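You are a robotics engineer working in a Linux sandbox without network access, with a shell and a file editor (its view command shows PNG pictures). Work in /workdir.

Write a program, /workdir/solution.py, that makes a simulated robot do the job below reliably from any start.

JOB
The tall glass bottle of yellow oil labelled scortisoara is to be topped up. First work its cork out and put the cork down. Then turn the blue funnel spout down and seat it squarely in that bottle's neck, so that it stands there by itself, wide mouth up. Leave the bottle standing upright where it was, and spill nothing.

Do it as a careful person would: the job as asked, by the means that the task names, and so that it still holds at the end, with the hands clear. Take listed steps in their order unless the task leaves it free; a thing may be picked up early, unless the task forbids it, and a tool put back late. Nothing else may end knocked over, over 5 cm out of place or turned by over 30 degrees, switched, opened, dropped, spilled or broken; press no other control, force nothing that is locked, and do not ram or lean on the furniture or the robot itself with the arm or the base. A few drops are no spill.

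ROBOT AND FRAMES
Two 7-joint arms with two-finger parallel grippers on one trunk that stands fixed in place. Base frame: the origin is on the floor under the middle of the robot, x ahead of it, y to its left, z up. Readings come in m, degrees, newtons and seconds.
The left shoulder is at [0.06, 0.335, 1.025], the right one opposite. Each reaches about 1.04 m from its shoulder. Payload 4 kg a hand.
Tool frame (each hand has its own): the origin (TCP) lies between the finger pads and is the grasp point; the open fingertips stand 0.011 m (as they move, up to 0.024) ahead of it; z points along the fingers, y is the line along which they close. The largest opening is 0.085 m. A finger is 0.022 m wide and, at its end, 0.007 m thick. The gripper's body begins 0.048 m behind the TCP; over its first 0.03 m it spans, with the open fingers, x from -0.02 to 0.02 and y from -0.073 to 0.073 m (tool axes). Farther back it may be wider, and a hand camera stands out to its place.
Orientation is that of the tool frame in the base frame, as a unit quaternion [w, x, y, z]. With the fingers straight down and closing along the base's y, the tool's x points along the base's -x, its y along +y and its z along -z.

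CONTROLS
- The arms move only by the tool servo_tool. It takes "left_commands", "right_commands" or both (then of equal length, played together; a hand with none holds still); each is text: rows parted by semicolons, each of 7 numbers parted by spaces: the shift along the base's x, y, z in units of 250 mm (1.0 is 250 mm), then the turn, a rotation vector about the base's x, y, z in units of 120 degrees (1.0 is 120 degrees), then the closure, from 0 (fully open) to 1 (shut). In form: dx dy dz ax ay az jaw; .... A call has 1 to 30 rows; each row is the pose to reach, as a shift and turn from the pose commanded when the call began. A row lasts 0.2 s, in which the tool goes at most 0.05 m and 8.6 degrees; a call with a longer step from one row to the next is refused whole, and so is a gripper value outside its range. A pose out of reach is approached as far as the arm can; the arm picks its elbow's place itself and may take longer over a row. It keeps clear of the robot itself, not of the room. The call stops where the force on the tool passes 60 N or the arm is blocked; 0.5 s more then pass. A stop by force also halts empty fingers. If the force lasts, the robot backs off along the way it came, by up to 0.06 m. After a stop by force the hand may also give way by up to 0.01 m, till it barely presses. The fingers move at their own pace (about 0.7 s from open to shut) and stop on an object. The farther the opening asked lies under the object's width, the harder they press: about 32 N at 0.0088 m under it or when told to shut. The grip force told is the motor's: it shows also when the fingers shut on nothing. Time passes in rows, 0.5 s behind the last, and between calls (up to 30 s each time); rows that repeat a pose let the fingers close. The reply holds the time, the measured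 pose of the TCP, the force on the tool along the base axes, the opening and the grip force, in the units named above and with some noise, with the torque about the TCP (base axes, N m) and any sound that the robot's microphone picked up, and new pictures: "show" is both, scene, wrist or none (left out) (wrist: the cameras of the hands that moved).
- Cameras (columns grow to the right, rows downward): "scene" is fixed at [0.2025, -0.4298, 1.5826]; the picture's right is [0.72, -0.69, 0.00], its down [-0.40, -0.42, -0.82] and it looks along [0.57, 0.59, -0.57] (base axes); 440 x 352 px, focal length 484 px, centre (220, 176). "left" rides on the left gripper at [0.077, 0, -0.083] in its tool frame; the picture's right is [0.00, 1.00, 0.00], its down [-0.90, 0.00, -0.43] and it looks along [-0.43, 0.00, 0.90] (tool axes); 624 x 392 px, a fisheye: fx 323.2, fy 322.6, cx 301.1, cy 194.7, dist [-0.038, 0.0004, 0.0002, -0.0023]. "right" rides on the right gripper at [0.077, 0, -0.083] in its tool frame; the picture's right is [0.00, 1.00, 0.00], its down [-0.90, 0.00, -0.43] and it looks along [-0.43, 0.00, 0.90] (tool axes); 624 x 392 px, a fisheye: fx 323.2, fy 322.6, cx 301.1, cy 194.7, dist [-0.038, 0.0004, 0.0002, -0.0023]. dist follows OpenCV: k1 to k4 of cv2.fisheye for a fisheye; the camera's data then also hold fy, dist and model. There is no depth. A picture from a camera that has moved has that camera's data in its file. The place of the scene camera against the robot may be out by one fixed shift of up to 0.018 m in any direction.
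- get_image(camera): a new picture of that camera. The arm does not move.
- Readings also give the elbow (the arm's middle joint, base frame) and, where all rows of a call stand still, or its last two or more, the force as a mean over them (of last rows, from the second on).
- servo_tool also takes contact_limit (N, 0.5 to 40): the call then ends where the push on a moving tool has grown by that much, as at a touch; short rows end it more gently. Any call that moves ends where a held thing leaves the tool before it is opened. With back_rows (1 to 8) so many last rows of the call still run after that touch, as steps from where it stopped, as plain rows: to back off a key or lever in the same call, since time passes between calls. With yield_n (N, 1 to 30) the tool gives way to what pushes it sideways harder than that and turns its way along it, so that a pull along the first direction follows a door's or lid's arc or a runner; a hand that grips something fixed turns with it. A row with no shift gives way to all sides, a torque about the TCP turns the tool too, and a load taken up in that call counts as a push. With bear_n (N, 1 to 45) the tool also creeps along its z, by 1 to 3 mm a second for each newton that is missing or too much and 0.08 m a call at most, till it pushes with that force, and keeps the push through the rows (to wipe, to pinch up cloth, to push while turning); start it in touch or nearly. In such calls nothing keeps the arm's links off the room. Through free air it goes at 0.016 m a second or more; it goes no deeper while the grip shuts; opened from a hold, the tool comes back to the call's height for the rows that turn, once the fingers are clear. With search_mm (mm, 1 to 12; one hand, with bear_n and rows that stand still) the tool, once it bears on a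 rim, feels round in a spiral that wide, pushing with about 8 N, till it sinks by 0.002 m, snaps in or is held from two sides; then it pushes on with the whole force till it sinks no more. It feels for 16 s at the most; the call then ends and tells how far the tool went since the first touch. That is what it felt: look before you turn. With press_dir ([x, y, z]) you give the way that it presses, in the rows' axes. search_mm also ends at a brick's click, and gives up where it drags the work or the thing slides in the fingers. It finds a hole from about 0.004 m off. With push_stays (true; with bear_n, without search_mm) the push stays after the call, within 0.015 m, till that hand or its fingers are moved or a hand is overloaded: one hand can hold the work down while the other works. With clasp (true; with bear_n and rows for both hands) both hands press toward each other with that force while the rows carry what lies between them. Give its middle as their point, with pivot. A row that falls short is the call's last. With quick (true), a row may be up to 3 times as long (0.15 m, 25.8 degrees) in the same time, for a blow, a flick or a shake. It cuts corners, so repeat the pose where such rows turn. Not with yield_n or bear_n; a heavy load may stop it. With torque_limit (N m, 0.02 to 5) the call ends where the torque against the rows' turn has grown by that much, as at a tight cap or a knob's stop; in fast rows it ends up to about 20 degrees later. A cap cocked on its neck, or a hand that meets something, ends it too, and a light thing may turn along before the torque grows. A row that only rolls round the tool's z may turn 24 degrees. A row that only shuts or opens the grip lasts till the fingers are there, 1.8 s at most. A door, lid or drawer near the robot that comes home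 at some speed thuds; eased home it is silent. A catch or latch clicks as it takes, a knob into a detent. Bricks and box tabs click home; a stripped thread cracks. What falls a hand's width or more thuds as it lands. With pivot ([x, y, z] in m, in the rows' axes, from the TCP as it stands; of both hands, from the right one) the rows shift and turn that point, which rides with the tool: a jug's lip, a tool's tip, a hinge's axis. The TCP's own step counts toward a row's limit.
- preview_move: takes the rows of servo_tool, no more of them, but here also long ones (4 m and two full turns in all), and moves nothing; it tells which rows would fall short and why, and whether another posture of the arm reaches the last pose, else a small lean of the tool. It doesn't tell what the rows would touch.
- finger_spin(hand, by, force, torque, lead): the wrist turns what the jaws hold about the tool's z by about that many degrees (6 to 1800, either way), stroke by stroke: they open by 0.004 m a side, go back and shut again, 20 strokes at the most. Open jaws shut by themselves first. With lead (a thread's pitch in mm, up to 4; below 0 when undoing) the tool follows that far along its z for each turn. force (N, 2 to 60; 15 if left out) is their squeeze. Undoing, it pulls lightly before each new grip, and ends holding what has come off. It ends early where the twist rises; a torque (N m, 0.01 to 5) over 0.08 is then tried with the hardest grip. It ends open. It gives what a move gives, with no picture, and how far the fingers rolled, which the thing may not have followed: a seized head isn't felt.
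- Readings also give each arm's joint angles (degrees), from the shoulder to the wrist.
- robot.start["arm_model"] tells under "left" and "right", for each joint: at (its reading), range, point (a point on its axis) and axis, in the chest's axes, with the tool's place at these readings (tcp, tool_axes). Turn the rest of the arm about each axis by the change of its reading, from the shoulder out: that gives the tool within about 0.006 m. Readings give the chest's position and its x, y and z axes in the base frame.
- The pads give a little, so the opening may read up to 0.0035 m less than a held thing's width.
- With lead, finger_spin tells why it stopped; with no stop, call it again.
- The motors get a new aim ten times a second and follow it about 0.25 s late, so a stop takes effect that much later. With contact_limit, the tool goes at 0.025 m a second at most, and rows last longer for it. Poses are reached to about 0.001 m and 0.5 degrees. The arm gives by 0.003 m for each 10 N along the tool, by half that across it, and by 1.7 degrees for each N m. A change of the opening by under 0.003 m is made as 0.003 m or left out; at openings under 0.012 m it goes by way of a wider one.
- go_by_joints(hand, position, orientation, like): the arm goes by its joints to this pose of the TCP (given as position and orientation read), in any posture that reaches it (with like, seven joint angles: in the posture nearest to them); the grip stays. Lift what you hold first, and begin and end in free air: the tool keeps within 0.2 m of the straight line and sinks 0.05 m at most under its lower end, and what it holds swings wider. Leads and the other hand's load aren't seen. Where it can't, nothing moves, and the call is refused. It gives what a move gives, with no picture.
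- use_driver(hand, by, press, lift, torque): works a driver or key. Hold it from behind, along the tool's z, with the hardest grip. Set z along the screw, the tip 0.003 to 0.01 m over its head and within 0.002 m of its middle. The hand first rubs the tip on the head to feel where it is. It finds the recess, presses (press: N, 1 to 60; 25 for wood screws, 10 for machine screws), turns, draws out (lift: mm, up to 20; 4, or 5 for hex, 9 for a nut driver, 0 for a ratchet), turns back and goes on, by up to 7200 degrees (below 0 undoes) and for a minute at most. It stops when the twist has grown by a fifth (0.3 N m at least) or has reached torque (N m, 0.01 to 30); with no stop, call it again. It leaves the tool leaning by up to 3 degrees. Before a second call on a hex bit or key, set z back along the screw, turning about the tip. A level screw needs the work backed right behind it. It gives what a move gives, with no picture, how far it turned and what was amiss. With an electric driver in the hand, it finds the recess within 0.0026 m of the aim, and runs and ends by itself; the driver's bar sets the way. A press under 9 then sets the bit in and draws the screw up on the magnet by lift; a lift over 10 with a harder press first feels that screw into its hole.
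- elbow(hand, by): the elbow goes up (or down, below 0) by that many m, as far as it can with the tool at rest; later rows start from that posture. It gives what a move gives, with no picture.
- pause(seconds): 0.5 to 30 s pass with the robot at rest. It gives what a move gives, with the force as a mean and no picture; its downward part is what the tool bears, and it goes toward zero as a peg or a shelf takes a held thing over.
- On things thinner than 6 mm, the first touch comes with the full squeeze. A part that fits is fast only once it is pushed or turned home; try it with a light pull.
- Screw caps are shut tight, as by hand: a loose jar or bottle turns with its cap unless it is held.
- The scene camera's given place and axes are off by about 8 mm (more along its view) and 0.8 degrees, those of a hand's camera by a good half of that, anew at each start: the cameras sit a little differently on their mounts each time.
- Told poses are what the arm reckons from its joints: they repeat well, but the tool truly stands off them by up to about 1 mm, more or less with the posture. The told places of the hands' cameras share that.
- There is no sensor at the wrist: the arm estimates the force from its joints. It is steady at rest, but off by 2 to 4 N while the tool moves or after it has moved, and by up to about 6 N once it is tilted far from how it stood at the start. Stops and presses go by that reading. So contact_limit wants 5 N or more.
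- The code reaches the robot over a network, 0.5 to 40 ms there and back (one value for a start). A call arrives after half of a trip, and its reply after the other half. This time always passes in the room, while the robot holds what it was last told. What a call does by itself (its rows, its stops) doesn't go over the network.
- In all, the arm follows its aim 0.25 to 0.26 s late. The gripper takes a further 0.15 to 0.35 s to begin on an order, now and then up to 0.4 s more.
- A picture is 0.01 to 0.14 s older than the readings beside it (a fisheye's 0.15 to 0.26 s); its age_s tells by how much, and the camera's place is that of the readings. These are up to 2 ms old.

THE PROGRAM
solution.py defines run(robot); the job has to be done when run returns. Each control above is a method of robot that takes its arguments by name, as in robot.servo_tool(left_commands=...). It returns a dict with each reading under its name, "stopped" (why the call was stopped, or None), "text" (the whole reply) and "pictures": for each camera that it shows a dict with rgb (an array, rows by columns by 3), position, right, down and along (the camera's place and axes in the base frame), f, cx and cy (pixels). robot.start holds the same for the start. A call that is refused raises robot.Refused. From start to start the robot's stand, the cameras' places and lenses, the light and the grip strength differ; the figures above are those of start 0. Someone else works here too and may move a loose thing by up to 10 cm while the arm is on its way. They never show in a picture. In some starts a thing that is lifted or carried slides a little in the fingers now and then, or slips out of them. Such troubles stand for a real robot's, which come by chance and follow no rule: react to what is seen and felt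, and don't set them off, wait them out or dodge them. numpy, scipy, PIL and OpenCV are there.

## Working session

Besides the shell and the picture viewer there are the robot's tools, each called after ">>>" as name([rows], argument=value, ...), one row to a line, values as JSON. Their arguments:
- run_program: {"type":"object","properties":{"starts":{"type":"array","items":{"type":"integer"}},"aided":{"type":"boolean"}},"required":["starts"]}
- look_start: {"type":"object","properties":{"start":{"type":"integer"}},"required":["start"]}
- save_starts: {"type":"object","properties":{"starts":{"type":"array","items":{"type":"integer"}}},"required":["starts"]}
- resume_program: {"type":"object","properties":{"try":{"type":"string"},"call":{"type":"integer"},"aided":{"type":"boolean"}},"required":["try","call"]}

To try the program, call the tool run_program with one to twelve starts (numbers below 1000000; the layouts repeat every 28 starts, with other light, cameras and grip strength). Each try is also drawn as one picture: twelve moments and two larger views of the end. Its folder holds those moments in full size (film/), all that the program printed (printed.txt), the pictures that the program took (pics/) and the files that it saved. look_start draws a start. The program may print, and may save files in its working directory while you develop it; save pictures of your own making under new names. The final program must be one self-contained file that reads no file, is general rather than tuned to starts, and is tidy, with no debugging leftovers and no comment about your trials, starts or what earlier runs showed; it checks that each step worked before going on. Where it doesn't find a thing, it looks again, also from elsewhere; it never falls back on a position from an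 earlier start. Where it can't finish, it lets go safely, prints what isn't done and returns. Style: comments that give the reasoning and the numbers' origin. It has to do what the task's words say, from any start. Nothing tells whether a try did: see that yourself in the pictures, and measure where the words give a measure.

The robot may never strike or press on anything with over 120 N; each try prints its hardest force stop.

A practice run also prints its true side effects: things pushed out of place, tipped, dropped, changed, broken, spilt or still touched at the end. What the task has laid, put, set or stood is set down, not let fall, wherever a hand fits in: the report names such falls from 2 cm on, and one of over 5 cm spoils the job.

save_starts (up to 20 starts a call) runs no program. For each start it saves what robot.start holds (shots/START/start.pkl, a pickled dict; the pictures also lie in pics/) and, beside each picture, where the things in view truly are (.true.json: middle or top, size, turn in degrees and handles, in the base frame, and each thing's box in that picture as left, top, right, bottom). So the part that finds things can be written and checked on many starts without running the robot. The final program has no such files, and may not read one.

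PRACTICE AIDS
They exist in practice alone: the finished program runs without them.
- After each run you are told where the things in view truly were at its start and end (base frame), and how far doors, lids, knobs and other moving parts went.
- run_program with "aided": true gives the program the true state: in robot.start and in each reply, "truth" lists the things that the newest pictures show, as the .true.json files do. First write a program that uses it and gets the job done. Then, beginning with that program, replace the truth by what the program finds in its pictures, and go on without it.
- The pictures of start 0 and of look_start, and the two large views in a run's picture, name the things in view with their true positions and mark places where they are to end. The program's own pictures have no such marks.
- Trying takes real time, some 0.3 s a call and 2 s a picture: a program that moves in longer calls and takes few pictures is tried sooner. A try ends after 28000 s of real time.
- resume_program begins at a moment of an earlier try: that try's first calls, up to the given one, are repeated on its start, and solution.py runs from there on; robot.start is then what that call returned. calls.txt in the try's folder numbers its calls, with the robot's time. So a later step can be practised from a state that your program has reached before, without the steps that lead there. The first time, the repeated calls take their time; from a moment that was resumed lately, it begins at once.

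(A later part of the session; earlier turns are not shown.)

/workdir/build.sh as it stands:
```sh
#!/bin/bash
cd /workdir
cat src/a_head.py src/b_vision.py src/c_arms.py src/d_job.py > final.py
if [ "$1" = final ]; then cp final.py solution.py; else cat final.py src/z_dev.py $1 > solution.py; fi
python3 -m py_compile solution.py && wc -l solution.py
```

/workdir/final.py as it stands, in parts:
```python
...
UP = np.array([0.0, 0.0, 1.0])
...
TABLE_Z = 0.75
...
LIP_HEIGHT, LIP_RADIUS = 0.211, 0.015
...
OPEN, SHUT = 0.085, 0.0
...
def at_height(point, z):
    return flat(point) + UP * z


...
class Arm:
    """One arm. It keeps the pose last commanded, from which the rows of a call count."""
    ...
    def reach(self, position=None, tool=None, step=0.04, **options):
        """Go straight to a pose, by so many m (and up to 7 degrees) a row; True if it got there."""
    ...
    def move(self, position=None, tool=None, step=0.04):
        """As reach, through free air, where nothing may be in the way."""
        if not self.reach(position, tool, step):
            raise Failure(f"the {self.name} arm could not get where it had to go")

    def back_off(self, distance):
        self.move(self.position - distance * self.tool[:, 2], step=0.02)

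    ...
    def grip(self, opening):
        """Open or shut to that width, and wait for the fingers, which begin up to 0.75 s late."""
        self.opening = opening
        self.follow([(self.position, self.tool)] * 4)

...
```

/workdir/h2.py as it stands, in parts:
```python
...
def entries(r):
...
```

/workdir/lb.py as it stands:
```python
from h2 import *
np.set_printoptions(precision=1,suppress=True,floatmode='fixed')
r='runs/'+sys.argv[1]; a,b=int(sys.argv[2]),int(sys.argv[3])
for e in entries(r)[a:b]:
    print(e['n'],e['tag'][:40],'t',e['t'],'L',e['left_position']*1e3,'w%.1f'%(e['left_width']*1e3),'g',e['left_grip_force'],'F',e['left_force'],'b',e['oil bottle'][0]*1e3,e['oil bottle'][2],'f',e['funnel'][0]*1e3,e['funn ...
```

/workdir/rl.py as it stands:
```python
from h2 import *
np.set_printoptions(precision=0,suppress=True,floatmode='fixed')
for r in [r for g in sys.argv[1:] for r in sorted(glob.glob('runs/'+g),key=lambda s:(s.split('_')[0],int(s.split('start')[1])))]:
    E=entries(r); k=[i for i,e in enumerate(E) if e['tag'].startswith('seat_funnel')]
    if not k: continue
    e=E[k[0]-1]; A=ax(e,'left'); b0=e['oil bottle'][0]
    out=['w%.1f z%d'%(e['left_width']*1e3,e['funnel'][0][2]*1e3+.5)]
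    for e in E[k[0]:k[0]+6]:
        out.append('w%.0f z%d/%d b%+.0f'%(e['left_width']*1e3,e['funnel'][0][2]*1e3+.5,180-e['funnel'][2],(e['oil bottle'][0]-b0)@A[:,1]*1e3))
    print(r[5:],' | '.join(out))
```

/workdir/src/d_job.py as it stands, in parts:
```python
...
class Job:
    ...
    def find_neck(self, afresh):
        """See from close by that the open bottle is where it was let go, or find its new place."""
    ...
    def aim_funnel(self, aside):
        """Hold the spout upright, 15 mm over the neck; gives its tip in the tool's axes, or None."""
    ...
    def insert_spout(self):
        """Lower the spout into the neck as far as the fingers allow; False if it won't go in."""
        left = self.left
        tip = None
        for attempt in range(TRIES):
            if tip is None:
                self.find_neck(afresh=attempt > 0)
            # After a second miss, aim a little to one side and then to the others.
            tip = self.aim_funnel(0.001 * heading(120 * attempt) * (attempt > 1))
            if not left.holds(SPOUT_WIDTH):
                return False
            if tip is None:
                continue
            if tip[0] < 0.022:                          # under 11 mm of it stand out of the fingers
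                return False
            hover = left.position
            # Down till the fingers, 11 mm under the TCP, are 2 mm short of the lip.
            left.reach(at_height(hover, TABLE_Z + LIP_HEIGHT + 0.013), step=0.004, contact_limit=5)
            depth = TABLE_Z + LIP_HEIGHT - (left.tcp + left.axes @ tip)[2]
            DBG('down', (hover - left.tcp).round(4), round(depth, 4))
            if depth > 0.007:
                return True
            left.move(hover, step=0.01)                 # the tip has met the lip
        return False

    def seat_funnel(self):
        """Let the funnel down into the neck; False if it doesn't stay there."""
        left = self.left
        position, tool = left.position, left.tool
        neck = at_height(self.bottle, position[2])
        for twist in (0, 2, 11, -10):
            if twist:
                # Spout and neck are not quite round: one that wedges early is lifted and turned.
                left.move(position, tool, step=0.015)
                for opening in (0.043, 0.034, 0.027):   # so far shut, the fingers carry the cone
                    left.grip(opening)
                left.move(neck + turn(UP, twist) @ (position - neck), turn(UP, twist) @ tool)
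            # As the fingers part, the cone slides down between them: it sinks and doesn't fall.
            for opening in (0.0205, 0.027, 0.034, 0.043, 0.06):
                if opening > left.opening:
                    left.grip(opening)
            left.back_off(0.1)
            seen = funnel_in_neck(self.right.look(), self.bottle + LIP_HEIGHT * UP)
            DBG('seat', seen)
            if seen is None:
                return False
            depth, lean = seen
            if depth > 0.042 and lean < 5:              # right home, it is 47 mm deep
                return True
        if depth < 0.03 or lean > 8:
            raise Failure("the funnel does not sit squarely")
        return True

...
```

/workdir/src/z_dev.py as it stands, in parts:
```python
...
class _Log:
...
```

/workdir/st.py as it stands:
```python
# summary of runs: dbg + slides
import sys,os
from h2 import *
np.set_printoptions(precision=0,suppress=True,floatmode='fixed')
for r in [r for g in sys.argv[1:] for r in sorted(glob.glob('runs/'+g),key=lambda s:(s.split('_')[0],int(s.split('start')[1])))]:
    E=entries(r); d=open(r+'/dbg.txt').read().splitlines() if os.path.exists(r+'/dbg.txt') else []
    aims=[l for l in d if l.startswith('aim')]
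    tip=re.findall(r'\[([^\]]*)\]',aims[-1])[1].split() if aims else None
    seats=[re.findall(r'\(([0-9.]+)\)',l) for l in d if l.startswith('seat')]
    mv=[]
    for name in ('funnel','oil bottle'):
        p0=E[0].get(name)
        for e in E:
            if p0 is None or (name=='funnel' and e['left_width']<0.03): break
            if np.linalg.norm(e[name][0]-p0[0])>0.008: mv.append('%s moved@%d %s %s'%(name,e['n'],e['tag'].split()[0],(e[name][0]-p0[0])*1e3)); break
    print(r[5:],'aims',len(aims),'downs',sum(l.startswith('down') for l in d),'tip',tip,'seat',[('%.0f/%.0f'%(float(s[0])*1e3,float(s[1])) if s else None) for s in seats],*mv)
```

>>> resume_program(try="016_start37", call=83, aided=true)

```text
start 37: the program crashed; ended at 135 s after 12 calls; force stops 0; side effects: none; picture: runs/020_start37/film.png
truly, at the start (base frame, m): oil bottle middle [0.889, -0.038, 0.855], turned -52.0 degrees; funnel middle [0.88, 0.14, 0.812], turned -90.0 degrees
truly, at the end (base frame, m): oil bottle middle [0.89, -0.038, 0.855], turned -52.0 degrees; funnel middle [0.896, -0.031, 0.976], turned 53.0 degrees; cork middle [0.883, -0.176, 0.964], turned -16.0 degrees; cork middle [0.884, -0.253, 0.963], turned -1.0 degrees; oil bottle middle [0.883, -0.176, 0.856], turned -16.0 degrees; cork middle [0.97, -0.216, 0.968], turned -15.0 degrees; cork middle [0.784, -0.088, 0.764], turned -53.0 degrees; cork middle [0.889, -0.331, 0.965], turned -36.0 degrees; oil bottle middle [0.97, -0.216, 0.858], turned -15.0 degrees; oil bottle middle [0.884, -0.253, 0.855], turned -1.0 degrees; cork middle [0.95, -0.336, 0.966], turned -35.0 degrees; oil bottle middle [0.889, -0.331, 0.856], turned -36.0 degrees; oil bottle middle [0.95, -0.336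, 0.857], turned -35.0 degrees; tall paper cup middle [1.098, 0.252, 0.801], turned -22.0 degrees; pliers handle middle [1.071, -0.327, 0.762], turned to -0.0 degrees (shut 0.0, open 7.0); tare button middle [0.829, -0.469, 0.769], slid to -0.0 (shut 0.0, open 0.001)
truly, parts that move: tare button slides from 0 (shut) to 1 (open) mm: -0 at the start, -0 to -0 on the way, -0 at the end; pliers handle turns from 0 (shut) to 7 (open) degrees: -0 at the start, -0 to -0 on the way, -0 at the end; scale power button slides from 0 (shut) to 1 (open) mm: -0 at the start, -0 to -0 on the way, -0 at the end
Traceback (most recent call last):
  File "solution.py", line 1016, in run
    for k in range(3): L.back_off(0.01)
                       ~~~~~~~~~~^^^^^^
  File "solution.py", line 572, in back_off
    self.move(self.position - distance * self.tool[:, 2], step=0.02)
    ~~~~~~~~~^^^^^^^^^^^^^^^^^^^^^^^^^^^^^^^^^^^^^^^^^^^^^^^^^^^^^^^
  File "solution.py", line 569, in move
    raise Failure(f"the {self.name} arm could not get where it had to go")
<run_path>.Failure: the left arm could not get where it had to go
```

```bash
cd /workdir; python3 lb.py 020_start37 0 30 | grep -v pause | cut -c1-200
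```

```text
0 start t 121.9 L [885.8 -41.2 974.4] w33.7 g 0.0 F [ 0.8 -5.6  1.9] b [891.0 -36.0 856.0] 1 f [896.0 -28.0 988.0] 177
1 servo_tool left t 123.6 L [885.4 -40.9 974.6] w38.5 g 0.1 F [ 0.9 -5.3  1.8] b [891.0 -35.0 856.0] 2 f [896.0 -25.0 988.0] 178
2 servo_tool left t 124.6 L [885.9 -41.5 974.5] w38.5 g 0.0 F [ 0.4 -6.0  4.0] b [891.0 -35.0 856.0] 2 f [897.0 -26.0 988.0] 178
3 servo_tool left t 125.5 L [885.7 -42.4 974.5] w38.5 g 0.1 F [ 0.9 -5.7  7.9] b [891.0 -36.0 856.0] 1 f [897.0 -27.0 988.0] 177
4 servo_tool left t 126.4 L [886.0 -43.5 974.4] w38.1 g 0.0 F [ 0.8 -5.6 10.6] b [891.0 -36.0 856.0] 1 f [897.0 -28.0 988.0] 177
5 servo_tool left t 127.3 L [885.6 -43.6 974.3] w38.1 g 0.0 F [ 0.7 -5.5 14.0] b [891.0 -36.0 856.0] 1 f [897.0 -28.0 988.0] 177
6 servo_tool left t 128.3 L [886.0 -44.4 974.1] w38.1 g 0.0 F [ 0.5 -5.8 17.7] b [891.0 -37.0 856.0] 1 f [897.0 -29.0 987.0] 177
7 servo_tool left t 129.2 L [885.4 -45.5 974.2] w38.1 g 0.0 F [-0.3 -4.2 20.4] b [891.0 -37.0 856.0] 1 f [897.0 -30.0 987.0] 176
9 get_image left t 130.2 L [885.3 -45.7 974.1] w38.1 g 0.0 F [-0.3 -4.2 20.6] b [891.0 -37.0 856.0] 0 f [897.0 -30.0 987.0] 176
10 servo_tool left t 132.8 L [885.8 -45.9 973.8] w46.2 g 0.9 F [ 0.7 -3.2 -1.3] b [890.0 -38.0 856.0] 0 f [895.0 -32.0 978.0] 176
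11 servo_tool left t 134.5 L [885.8 -45.9 973.8] w60.3 g 0.0 F [ 0.4 -3.8 -1.2] b [890.0 -38.0 855.0] 0 f [896.0 -31.0 976.0] 177
12 servo_tool left t 135.4 L [876.8 -36.4 949.0] w60.3 g 0.2 F [ 1.5 -3.8 -1.4] b [890.0 -38.0 855.0] 0 f [896.0 -31.0 976.0] 177
```

```bash
cd /workdir; cat > fz.py <<'E'
from h2 import *
for r in [r for g in sys.argv[1:] for r in sorted(glob.glob('runs/'+g),key=lambda s:(s.split('_')[0],int(s.split('start')[1])))]:
    E=entries(r); k=[i for i,e in enumerate(E) if e['tag'].startswith('seat_funnel')]
    if not k: continue
    k=k[0]; j=[i for i in range(k,len(E)) if 'pause' in E[i]['tag']][0]
    print(r[5:],'z%.1f'%(E[k-1]['left_position'][2]*1e3),'Fz',[round(float(e['left_force'][2]),1) for e in E[k-2:j]], 'STOP' if 'stopped' in E[k-1]['text'] else '')
E
python3 fz.py '016_*' '017_*' '018_*'
```

```text
016_start22 z974.2 Fz [-2.1, -1.0, -0.4, -0.6, -0.7, -0.8, -0.5, -1.2] 
016_start32 z973.7 Fz [2.7, 2.8, 2.9, 2.8, 1.9, 2.0, 2.1, 1.7] 
016_start33 z973.7 Fz [-0.7, -0.5, -0.9, -0.9, -0.9, -1.0, -0.6, 0.3] 
016_start34 z974.5 Fz [-1.0, 0.9, -0.6, -0.4, -0.6, -0.4, -0.2, -0.8] 
016_start35 z974.1 Fz [-1.2, -1.2, -1.2, -1.2, -1.1, -1.0, -0.7, -1.1] 
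016_start36 z973.5 Fz [0.7, 0.7, 0.6, 0.5, 0.8, 0.9, 1.1, -0.3] 
016_start37 z974.1 Fz [-1.6, 0.0, 1.3, 1.8, 1.9, 2.0, 1.2, -1.9] 
016_start38 z973.9 Fz [1.4, 1.7, 2.0, 1.7, 1.7, 1.1, 1.4, 2.1] 
016_start39 z973.8 Fz [2.8, 3.2, 3.0, 3.0, 2.9, 3.0, 2.3, 1.2] 
016_start40 z974.3 Fz [-1.7, 1.1, 1.3, 1.2, 1.1, 1.3, 1.5, -1.4] 
016_start41 z974.0 Fz [-0.7, -0.6, -0.6, -0.6, -0.5, -0.8, -0.4, 0.3] 
016_start42 z974.2 Fz [0.4, 3.5, 3.5, 3.5, 3.6, 3.1, 3.3, 1.9] 
017_start34 z973.5 Fz [-1.4, -0.8, -0.9, -1.0, -0.9, -1.0, -0.7, -0.8] 
017_start43 z973.4 Fz [-0.4, 0.3, 0.0, 0.1, 0.0, 0.3, 0.3, -0.6] 
017_start44 z973.2 Fz [1.2, 1.8, 1.2, 0.9, 0.3, 0.4, 0.6, 1.2] 
017_start45 z973.7 Fz [3.1, 2.8, 2.9, 3.4, 3.2, 3.4, 3.4, 0.8] 
017_start46 z974.5 Fz [0.3, 1.7, 1.6, 1.6, 1.6, 1.7, 1.8, 0.5] 
017_start47 z973.9 Fz [0.5, 0.4, 0.4, 0.4, -0.6, -0.7, -1.1, -1.9] 
017_start48 z974.1 Fz [4.8, 5.2, 5.1, 5.1, 5.1, 5.4, 5.4, 4.3] 
017_start49 z973.4 Fz [-1.3, -1.2, -0.9, -0.9, -0.9, -0.9, -0.7, -1.3] 
017_start50 z973.8 Fz [-1.6, -1.8, -0.7, -1.1, -1.0, -0.8, -0.7, -1.1] 
017_start51 z974.1 Fz [5.8, 4.8, 4.8, 4.8, 4.9, 5.0, 5.2, 4.6] 
017_start52 z974.1 Fz [-2.2, -0.7, -0.8, -0.5, -0.7, -0.6, -0.8, -1.7] 
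017_start53 z973.5 Fz [0.3, 0.6, 0.8, -0.4, -0.5, -0.2, -0.2, 0.7] 
018_start54 z974.1 Fz [-1.3, -0.2, -0.1, 0.0, -0.1, 0.1, 0.2, -2.8] 
018_start55 z973.5 Fz [-0.9, -3.3, -2.1, -2.1, -2.2, -2.1, -1.8, -0.2] 
018_start56 z974.1 Fz [0.0, -0.2, 0.2, -0.1, -0.1, -0.7, -0.4, 0.7] 
018_start57 z973.8 Fz [-1.6, -0.7, -0.8, -0.8, -0.7, -0.6, -0.5, -1.3] 
018_start58 z973.1 Fz [1.0, 0.7, 0.7, 0.5, 0.5, 0.7, 0.9, 0.5] 
018_start59 z975.5 Fz [0.4, 0.8, 0.9, 0.8, 0.9, 1.0, 1.0, 1.3] 
018_start60 z974.7 Fz [-2.0, -2.6, -2.7, -2.7, -2.9, -2.8, -2.4, -2.1] 
018_start61 z974.1 Fz [-0.5, -0.7, -0.8, -0.8, -1.4, -1.3, -0.8, -0.3] 
018_start62 z975.2 Fz [2.1, 1.7, 1.7, 1.7, 1.7, 2.0, 2.0, 0.0] 
018_start63 z974.0 Fz [-0.8, 0.1, 0.6, 0.3, 0.4, -0.1, 0.0, 0.3] 
018_start64 z973.7 Fz [-1.3, -1.4, -1.4, -1.3, -1.3, -1.3, -1.0, -2.9] 
018_start65 z973.6 Fz [3.2, 3.8, 3.8, 3.9, 3.6, 3.6, 3.7, 4.0] 
```

```bash
cd /workdir; cat > x2.py <<'E'
def run(robot):
    log=_Log(robot); L=Arm(log,'left'); R=Arm(log,'right')
    L.opening=SHUT
    L.move(L.position+DZ*UP)
    for o in (0.0205, 0.027, 0.034, 0.043, 0.06): L.grip(o)
    L.back_off(0.1)
    _pk.dump(log.pics,open('pics.pkl','wb'))
DZ=0.0035
E
./build.sh x2.py
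```

```text
1015 solution.py
```

>>> resume_program(try="016_start37", call=80, aided=true)

```text
start 37: the program ran to its end; ended at 128 s after 7 calls; force stops 0; side effects: none; picture: runs/021_start37/film.png
truly, at the start (base frame, m): oil bottle middle [0.889, -0.038, 0.855], turned -52.0 degrees; funnel middle [0.88, 0.14, 0.812], turned -90.0 degrees
truly, at the end (base frame, m): oil bottle middle [0.89, -0.038, 0.855], turned -52.0 degrees; funnel middle [0.896, -0.03, 0.976], turned 53.0 degrees; cork middle [0.884, -0.253, 0.963], turned -1.0 degrees; cork middle [0.97, -0.216, 0.968], turned -15.0 degrees; oil bottle middle [0.883, -0.176, 0.856], turned -16.0 degrees; cork middle [0.889, -0.331, 0.965], turned -36.0 degrees; cork middle [0.784, -0.088, 0.764], turned -53.0 degrees; oil bottle middle [0.884, -0.253, 0.855], turned -1.0 degrees; cork middle [0.95, -0.336, 0.966], turned -35.0 degrees; oil bottle middle [0.97, -0.216, 0.858], turned -15.0 degrees; oil bottle middle [0.889, -0.331, 0.856], turned -36.0 degrees; oil bottle middle [0.95, -0.336, 0.857], turned -35.0 degrees; tare button middle [0.829, -0.469, 0.769], slid to -0.0 (shut 0.0, open 0.001); pliers handle middle [1.071, -0.327, 0.762], turned to -0.0 degrees (shut 0.0, open 7.0); scale power button middle [0.926, -0.456, 0.769], slid to -0.0 (shut 0.0, open 0.001); tall paper cup middle [1.098, 0.252, 0.801], turned -22.0 degrees
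truly, parts that move: tare button slides from 0 (shut) to 1 (open) mm: -0 at the start, -0 to -0 on the way, -0 at the end; pliers handle turns from 0 (shut) to 7 (open) degrees: -0 at the start, -0 to -0 on the way, -0 at the end; scale power button slides from 0 (shut) to 1 (open) mm: -0 at the start, -0 to -0 on the way, -0 at the end
```

```bash
cd /workdir; python3 lb.py 021_start37 0 30 | grep -v pause | cut -c1-200; sed -i 's/^DZ=.*/DZ=-0.001/' x2.py; ./build.sh x2.py
```

```text
0 start t 117.1 L [885.9 -39.6 974.0] w18.1 g 21.6 F [ 0.7 -3.9  0.0] b [890.0 -38.0 855.0] 0 f [897.0 -31.0 997.0] 180
1 servo_tool left t 117.9 L [885.9 -39.8 977.1] w18.1 g 22.3 F [-0.6 -3.5 -1.7] b [890.0 -38.0 855.0] 0 f [ 897.0  -31.0 1000.0] 180
2 servo_tool left t 119.2 L [885.9 -39.6 977.0] w20.0 g 1.6 F [-0.4 -3.5 -1.6] b [890.0 -38.0 855.0] 0 f [896.0 -30.0 994.0] 179
3 servo_tool left t 120.9 L [885.9 -39.6 976.9] w27.4 g 0.7 F [-0.4 -3.6 -1.9] b [890.0 -38.0 855.0] 0 f [896.0 -30.0 989.0] 178
4 servo_tool left t 122.4 L [886.0 -39.6 976.8] w34.0 g 0.0 F [-0.4 -3.6 -1.9] b [890.0 -38.0 855.0] 0 f [895.0 -30.0 984.0] 178
5 servo_tool left t 124.2 L [886.0 -39.6 976.7] w43.3 g 0.1 F [-0.4 -3.6 -1.9] b [890.0 -38.0 855.0] 0 f [896.0 -30.0 978.0] 178
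6 servo_tool left t 125.9 L [886.0 -39.5 976.7] w60.3 g 0.1 F [-0.4 -3.6 -1.6] b [890.0 -38.0 855.0] 0 f [896.0 -30.0 976.0] 178
7 servo_tool left t 127.6 L [792.5  -4.5 977.3] w59.9 g 0.0 F [ 0.4 -4.3 -2.7] b [890.0 -38.0 855.0] 0 f [896.0 -30.0 976.0] 178
1015 solution.py
```

>>> resume_program(try="016_start37", call=80, aided=true)

```text
start 37: the program ran to its end; ended at 128 s after 7 calls; force stops 0; side effects: funnel is still touched; picture: runs/022_start37/film.png
truly, at the start (base frame, m): oil bottle middle [0.889, -0.038, 0.855], turned -52.0 degrees; funnel middle [0.88, 0.14, 0.812], turned -90.0 degrees
truly, at the end (base frame, m): oil bottle middle [0.848, -0.014, 0.857], turned -49.0 degrees; funnel middle [0.803, 0.017, 0.98], turned 57.0 degrees; cork middle [0.883, -0.176, 0.964], turned -16.0 degrees; cork middle [0.884, -0.253, 0.963], turned -1.0 degrees; cork middle [0.97, -0.216, 0.968], turned -15.0 degrees; oil bottle middle [0.883, -0.176, 0.856], turned -16.0 degrees; cork middle [0.784, -0.088, 0.764], turned -53.0 degrees; cork middle [0.889, -0.331, 0.965], turned -36.0 degrees; oil bottle middle [0.884, -0.253, 0.855], turned -1.0 degrees; cork middle [0.95, -0.336, 0.966], turned -35.0 degrees; oil bottle middle [0.97, -0.216, 0.858], turned -15.0 degrees; oil bottle middle [0.889, -0.331, 0.856], turned -36.0 degrees; oil bottle middle [0.95, -0.336, 0.857], turned -35.0 degrees; tare button middle [0.829, -0.469, 0.769], slid to -0.0 (shut 0.0, open 0.001); pliers handle middle [1.071, -0.327, 0.762], turned to -0.0 degrees (shut 0.0, open 7.0); scale power button middle [0.926, -0.456, 0.769], slid to -0.0 (shut 0.0, open 0.001)
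truly, parts that move: pliers handle turns from 0 (shut) to 7 (open) degrees: -0 at the start, -0 to -0 on the way, -0 at the end; tare button slides from 0 (shut) to 1 (open) mm: -0 at the start, -0 to -0 on the way, -0 at the end; scale power button slides from 0 (shut) to 1 (open) mm: -0 at the start, -0 to -0 on the way, -0 at the end
```

```bash
cd /workdir; python3 lb.py 022_start37 0 30 | grep -v pause | cut -c1-200
```

```text
0 start t 117.1 L [885.9 -39.6 974.0] w18.1 g 21.6 F [ 0.7 -3.9  0.0] b [890.0 -38.0 855.0] 0 f [897.0 -31.0 997.0] 180
1 servo_tool left t 117.8 L [885.9 -39.6 974.0] w18.1 g 22.0 F [ 0.6 -3.8  1.0] b [890.0 -38.0 855.0] 0 f [897.0 -31.0 997.0] 180
2 servo_tool left t 119.2 L [886.4 -38.8 974.2] w20.7 g 2.4 F [-0.2 -2.4  3.3] b [890.0 -38.0 856.0] 0 f [896.0 -29.0 991.0] 178
3 servo_tool left t 120.9 L [885.7 -41.3 974.2] w27.4 g 0.0 F [ 0.8 -5.7  2.0] b [890.0 -38.0 856.0] 0 f [895.0 -31.0 987.0] 177
4 servo_tool left t 122.4 L [885.4 -41.2 974.5] w34.0 g 0.0 F [ 0.9 -5.6  2.2] b [890.0 -36.0 856.0] 1 f [896.0 -28.0 987.0] 177
5 servo_tool left t 124.2 L [885.8 -41.6 974.6] w42.9 g 0.0 F [ 0.8 -3.5  1.4] b [891.0 -34.0 856.0] 2 f [897.0 -24.0 988.0] 178
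6 servo_tool left t 125.9 L [885.5 -41.1 974.9] w59.6 g 0.0 F [-0.3 -4.0  2.0] b [891.0 -30.0 857.0] 4 f [897.0 -14.0 988.0] 179
7 servo_tool left t 127.6 L [791.9  -4.4 972.4] w59.9 g 0.0 F [ 0.6 -4.0 -2.8] b [848.0 -14.0 857.0] 25 f [803.0  17.0 980.0] 157
```

```bash
cd /workdir; python3 - <<'E'
s=open('src/d_job.py').read()
s=s.replace('''            if tip[0] < 0.022:                          # under 11 mm of it stand out of the fingers
                return False
            hover = left.position
            # Down till the fingers, 11 mm under the TCP, are 2 mm short of the lip.
            left.reach(at_height(hover, TABLE_Z + LIP_HEIGHT + 0.013), step=0.004, contact_limit=5)
''','''            if tip[0] < 0.026:                          # it has slid too far to reach into the neck
                return False
            hover = left.position
            # The fingers, 11 mm under the TCP, stop 7 mm short of the lip, twice the arm's error:
            # one that rested on the lip would drag the bottle over as it opens.
            left.reach(at_height(hover, TABLE_Z + LIP_HEIGHT + 0.018), step=0.004, contact_limit=5)
''')
s=s.replace("if depth > 0.007:","if depth > 0.006:")
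s=s.replace('''        neck = at_height(self.bottle, position[2])
''','''        neck = at_height(self.bottle, position[2])
        openings = np.arange(0.0205, 0.055, 0.008)      # from the spout's root to the seated cone
''')
s=s.replace('''                for opening in (0.043, 0.034, 0.027):   # so far shut, the fingers carry the cone
''','''                for opening in openings[:0:-1]:
''')
s=s.replace('''            for opening in (0.0205, 0.027, 0.034, 0.043, 0.06):
                if opening > left.opening:
                    left.grip(opening)
''','''            for opening in (*openings[openings > left.opening], OPEN):
                left.grip(opening)
''')
open('src/d_job.py','w').write(s)
E
cat > x3.py <<'E'
# force one put-back
_ins=Job.insert_spout
def _once(self):
    if not getattr(self,'done_once',False):
        self.done_once=True
        self.find_neck(False); self.aim_funnel(np.zeros(3)); return False
    return _ins(self)
Job.insert_spout=_once
E
./build.sh x3.py
```

```text
1016 solution.py
```

>>> run_program(starts=[37,23,34], aided=true)

```text
start 37: the program ran to its end; ended at 197 s after 142 calls; force stops 0; side effects: none; picture: runs/023_start37/film.png
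truly, at the start (base frame, m): oil bottle middle [0.889, -0.038, 0.855], turned -52.0 degrees; funnel middle [0.88, 0.14, 0.812], turned -90.0 degrees
truly, at the end (base frame, m): oil bottle middle [0.889, -0.038, 0.855], turned -50.0 degrees; funnel middle [0.895, -0.03, 0.976], turned 55.0 degrees; cork middle [0.883, -0.176, 0.964], turned -16.0 degrees; cork middle [0.884, -0.253, 0.963], turned -1.0 degrees; cork middle [0.889, -0.331, 0.965], turned -36.0 degrees; cork middle [0.97, -0.216, 0.968], turned -15.0 degrees; cork middle [0.95, -0.336, 0.966], turned -35.0 degrees; oil bottle middle [0.883, -0.176, 0.856], turned -16.0 degrees; oil bottle middle [0.884, -0.253, 0.855], turned -1.0 degrees; cork middle [0.784, -0.088, 0.764], turned -52.0 degrees; oil bottle middle [0.889, -0.331, 0.856], turned -36.0 degrees; oil bottle middle [0.97, -0.216, 0.858], turned -15.0 degrees; oil bottle middle [0.95, -0.336, 0.857], turned -35.0 degrees; tare button middle [0.829, -0.469, 0.769], slid to -0.0 (shut 0.0, open 0.001); scale power button middle [0.926, -0.456, 0.769], slid to -0.0 (shut 0.0, open 0.001); pliers handle middle [1.071, -0.327, 0.762], turned to -0.0 degrees (shut 0.0, open 7.0)
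truly, parts that move: pliers handle turns from 0 (shut) to 7 (open) degrees: -0 at the start, -0 to -0 on the way, -0 at the end; tare button slides from 0 (shut) to 1 (open) mm: -0 at the start, -0 to -0 on the way, -0 at the end; scale power button slides from 0 (shut) to 1 (open) mm: -0 at the start, -0 to -0 on the way, -0 at the end

start 23: the program ran to its end; ended at 191 s after 137 calls; force stops 0; side effects: none; picture: runs/023_start23/film.png
truly, at the start (base frame, m): oil bottle middle [0.889, -0.038, 0.855], turned -52.0 degrees; funnel middle [0.88, 0.14, 0.812], turned -90.0 degrees
truly, at the end (base frame, m): oil bottle middle [0.889, -0.038, 0.855], turned -49.0 degrees; funnel middle [0.894, -0.03, 0.976], turned 56.0 degrees; cork middle [0.883, -0.176, 0.964], turned -16.0 degrees; cork middle [0.884, -0.253, 0.963], turned -1.0 degrees; cork middle [0.889, -0.331, 0.965], turned -36.0 degrees; cork middle [0.97, -0.216, 0.968], turned -15.0 degrees; cork middle [0.95, -0.336, 0.966], turned -35.0 degrees; oil bottle middle [0.883, -0.176, 0.856], turned -16.0 degrees; oil bottle middle [0.884, -0.253, 0.855], turned -1.0 degrees; cork middle [0.784, -0.09, 0.764], turned -50.0 degrees; oil bottle middle [0.889, -0.331, 0.856], turned -36.0 degrees; oil bottle middle [0.97, -0.216, 0.858], turned -15.0 degrees; oil bottle middle [0.95, -0.336, 0.857], turned -35.0 degrees; pliers handle middle [1.071, -0.327, 0.762], turned to -0.0 degrees (shut 0.0, open 7.0); note spike middle [1.009, -0.448, 0.865], turned -28.0 degrees; pliers middle [1.11, -0.325, 0.761], turned 60.0 degrees
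truly, parts that move: pliers handle turns from 0 (shut) to 7 (open) degrees: -0 at the start, -0 to -0 on the way, -0 at the end; tare button slides from 0 (shut) to 1 (open) mm: -0 at the start, -0 to -0 on the way, -0 at the end; scale power button slides from 0 (shut) to 1 (open) mm: -0 at the start, -0 to -0 on the way, -0 at the end

start 34: the program ran to its end; ended at 443 s after 373 calls; force stops 0; side effects: none; picture: runs/023_start34/film.png
truly, at the start (base frame, m): oil bottle middle [0.889, -0.088, 0.855], turned -52.0 degrees; funnel middle [0.88, 0.09, 0.812], turned -90.0 degrees
truly, at the end (base frame, m): oil bottle middle [0.889, -0.088, 0.855], turned -51.0 degrees; funnel middle [0.895, -0.08, 0.976], turned 54.0 degrees; cork middle [0.883, -0.226, 0.964], turned -16.0 degrees; cork middle [0.884, -0.303, 0.963], turned -1.0 degrees; cork middle [0.889, -0.381, 0.965], turned -36.0 degrees; cork middle [0.97, -0.266, 0.968], turned -15.0 degrees; cork middle [0.95, -0.386, 0.966], turned -35.0 degrees; oil bottle middle [0.883, -0.226, 0.856], turned -16.0 degrees; oil bottle middle [0.884, -0.303, 0.855], turned -1.0 degrees; cork middle [0.782, -0.14, 0.764], turned -76.0 degrees; oil bottle middle [0.889, -0.381, 0.856], turned -36.0 degrees; oil bottle middle [0.97, -0.266, 0.858], turned -15.0 degrees; oil bottle middle [0.95, -0.386, 0.857], turned -35.0 degrees; tare button middle [0.829, -0.519, 0.769], slid to -0.0 (shut 0.0, open 0.001); scale power button middle [0.926, -0.506, 0.769], slid to -0.0 (shut 0.0, open 0.001); pliers handle middle [1.071, -0.377, 0.762], turned to -0.0 degrees (shut 0.0, open 7.0)
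truly, parts that move: pliers handle turns from 0 (shut) to 7 (open) degrees: -0 at the start, -0 to -0 on the way, -0 at the end; tare button slides from 0 (shut) to 1 (open) mm: -0 at the start, -0 to -0 on the way, -0 at the end; scale power button slides from 0 (shut) to 1 (open) mm: -0 at the start, -0 to -0 on the way, -0 at the end
```

```bash
cd /workdir; python3 st.py '023_*'; python3 h2.py '023_*' | cut -c1-900; cat runs/023_start34/dbg.txt | cut -c1-100; grep "^##" runs/023_start34/log.txt | awk '{print $3}' | cut -d'<' -f1 | uniq -c | awk '{printf "%s:%s ",$2,$1}'; python3 rl.py '023_*'
```

```text
023_start23 aims 3 downs 1 tip ['35.3', '-1.8', '3.3'] seat ['46/2']
023_start34 aims 6 downs 1 tip ['29.9', '0.8', '-0.2'] seat ['47/2']
023_start37 aims 4 downs 1 tip ['41.7', '-0.8', '4.3'] seat ['47/1']
023_start23 32 pull_cork c[-15.   1.  11.]/0 w21.6 f22; 58 take_funnel<pl f[-24.   9.  11.]/0 w18.4 f21; 77 put_funnel_bac f[-25.   9.   8.]/180 w18.0 f21; 112 aim_funnel<ins f[-28.  10.   7.]/179 w17.5 f22
023_start34 32 pull_cork c[-15.   0.  11.]/0 w21.6 f30; 58 take_funnel<pl f[-25.   9.  10.]/0 w18.0 f31; 61 roll_hand<turn f[-25.   9.   7.]/90 w18.0 f31; 103 take_funnel<pl f[-40.   8.   6.]/1 w16.4 f31; 106 roll_hand<turn f[-42.  10.   4.]/178 w16.4 f31; 170 roll_hand<put_ f[-45.  10.   2.]/90 w16.0 f30; 171 roll_hand<put_ f[-49.  10.   1.]/6 w15.7 f31; 193 take_funnel<pl f[-25.  10.   8.]/0 w17.6 f30; 196 roll_hand<turn f[-33.   9.   4.]/90 w16.7 f31; 204 aim_funnel<ins f[-37.   9.   2.]/173 w16.4 f31; 222 put_funnel_bac f[-39.   9.   0.]/178 w16.4 f30; 247 take_funnel<pl f[-25.  10.   8.]/0 w17.6 f31; 248 take_funnel<pl f[-40.   9.   8.]/1 w16.4 f31; 257 aim_funnel<ins f[-43.   9.   5.]/176 w16.4 f30; 258 aim_funnel<ins f[-45.  10.   4.]/173 w16.0 f30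; 338 take_funnel<pl f[-26.  10.  10.]/0 w18.0 f31; 340 roll_hand<turn f[-29.   9.   8.]/1 w17.3 f30; 341 roll_hand<turn f[-33.  10.   
023_start37 32 pull_cork c[-14.  -1.  13.]/0 w21.5 f22; 58 take_funnel<pl f[-24.   6.   8.]/0 w18.1 f22; 61 roll_hand<turn f[-27.  10.   8.]/89 w18.1 f22; 62 roll_hand<turn f[-23.  12.   7.]/180 w18.1 f22; 84 roll_hand<put_ f[-27.  10.   8.]/90 w18.1 f22; 85 roll_hand<put_ f[-25.   7.   8.]/0 w18.1 f22; 110 roll_hand<turn f[-26.  10.   8.]/90 w18.1 f22; 111 roll_hand<turn f[-24.  12.   9.]/180 w18.1 f22
aim [ 0.7 -0.4 -3.3] 0.3 [37.5  2.   5.3] [ 0.8913 -0.0873  0.961 ]
aim [ 13.2  -3.4 -17.7] 7.1 [23.7  1.6 -7.8] [ 0.8915 -0.087   0.961 ]
aim [ 1.6 -0.7  1.1] 0.4 [25.3  1.5 -8.2] [ 0.892  -0.0874  0.961 ]
aim [ 0.8  0.3 -0.3] 0.4 [25.4  1.2 -8.4] [ 0.8918 -0.0875  0.961 ]
aim [  6.6  -1.5 -13. ] 2.9 [29.1  0.9 -0. ] [ 0.8916 -0.0872  0.961 ]
aim [ 0.9 -0.9 -0. ] 0.3 [29.9  0.8 -0.2] [ 0.8914 -0.0874  0.961 ]
down [ 0.0008 -0.0011  0.0264] 0.0114
seat (np.float64(0.04651024990080177), np.float64(2.0488145170278327))
start:1 get_ready:6 search:4 watch_bottle:2 reach_bottle:12 hold_bottle:1 pull_cork:7 work_cork_out:2 put_cork_down:5 place_funnel:2 release_bottle:2 take_funnel:2 search:4 reach_funnel:8 take_funnel:2 roll_hand:3 watch_bottle:2 find_neck:2 aim_funnel:8 put_funnel_back:3 roll_hand:3 put_funnel_back:5 place_funnel:2 take_funnel:2 search:4 reach_funnel:8 take_funnel:2 roll_hand:3 watch_bottle:2 find_neck:2 aim_funnel:7 watch_bottle:3 find_neck:2 aim_funnel:7 watch_bottle:3 find_neck:2 aim_funnel:7 watch_bottle:3 find_neck:2 aim_funnel:7 watch_bottle:3 find_neck:2 aim_funnel:7 put_funnel_back:3 roll_hand:3 put_funnel_back:5 place_funnel:2 take_funnel:2 search:4 reach_funnel:8 take_funnel:2 roll_hand:3 watch_bottle:2 find_neck:2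 aim_funnel:18 put_funnel_back:3 roll_hand:3 put_funnel_back:5 place_funnel:2 take_funnel:2 search:4 reach_funnel:8 take_funnel:2 roll_hand:3 watch_bottle:2 find_neck:2 aim_funnel:7 watch_bottle:3 find_neck:2 aim_funnel:7 watch_bottle:3 find_neck:2 aim_funnel:7 watch_bottle:3 find_neck:2 aim_funnel:7 watch_bottle:3 find_neck:2 aim_funnel:7 put_funnel_back:3 roll_hand:3 put_funnel_back:5 place_funnel:2 take_funnel:2 search:4 reach_funnel:8 take_funnel:2 roll_hand:3 watch_bottle:2 find_neck:2 aim_funnel:13 insert_spout:1 seat_funnel:9 let_go:4 023_start23 w17.5 z1006 | w21 z997/1 b+0 | w29 z992/1 b+0 | w37 z987/1 b+0 | w45 z982/3 b+0 | w53 z976/3 b+0 | w85 z976/3 b+0
023_start34 w16.7 z1013 | w21 z999/3 b+0 | w28 z994/4 b+0 | w36 z988/4 b+0 | w44 z982/3 b+0 | w53 z977/2 b+0 | w85 z976/2 b+0
023_start37 w18.1 z1001 | w21 z996/2 b+0 | w29 z990/2 b+0 | w37 z985/2 b+0 | w45 z979/2 b+0 | w53 z976/2 b+0 | w85 z976/2 b+0
```

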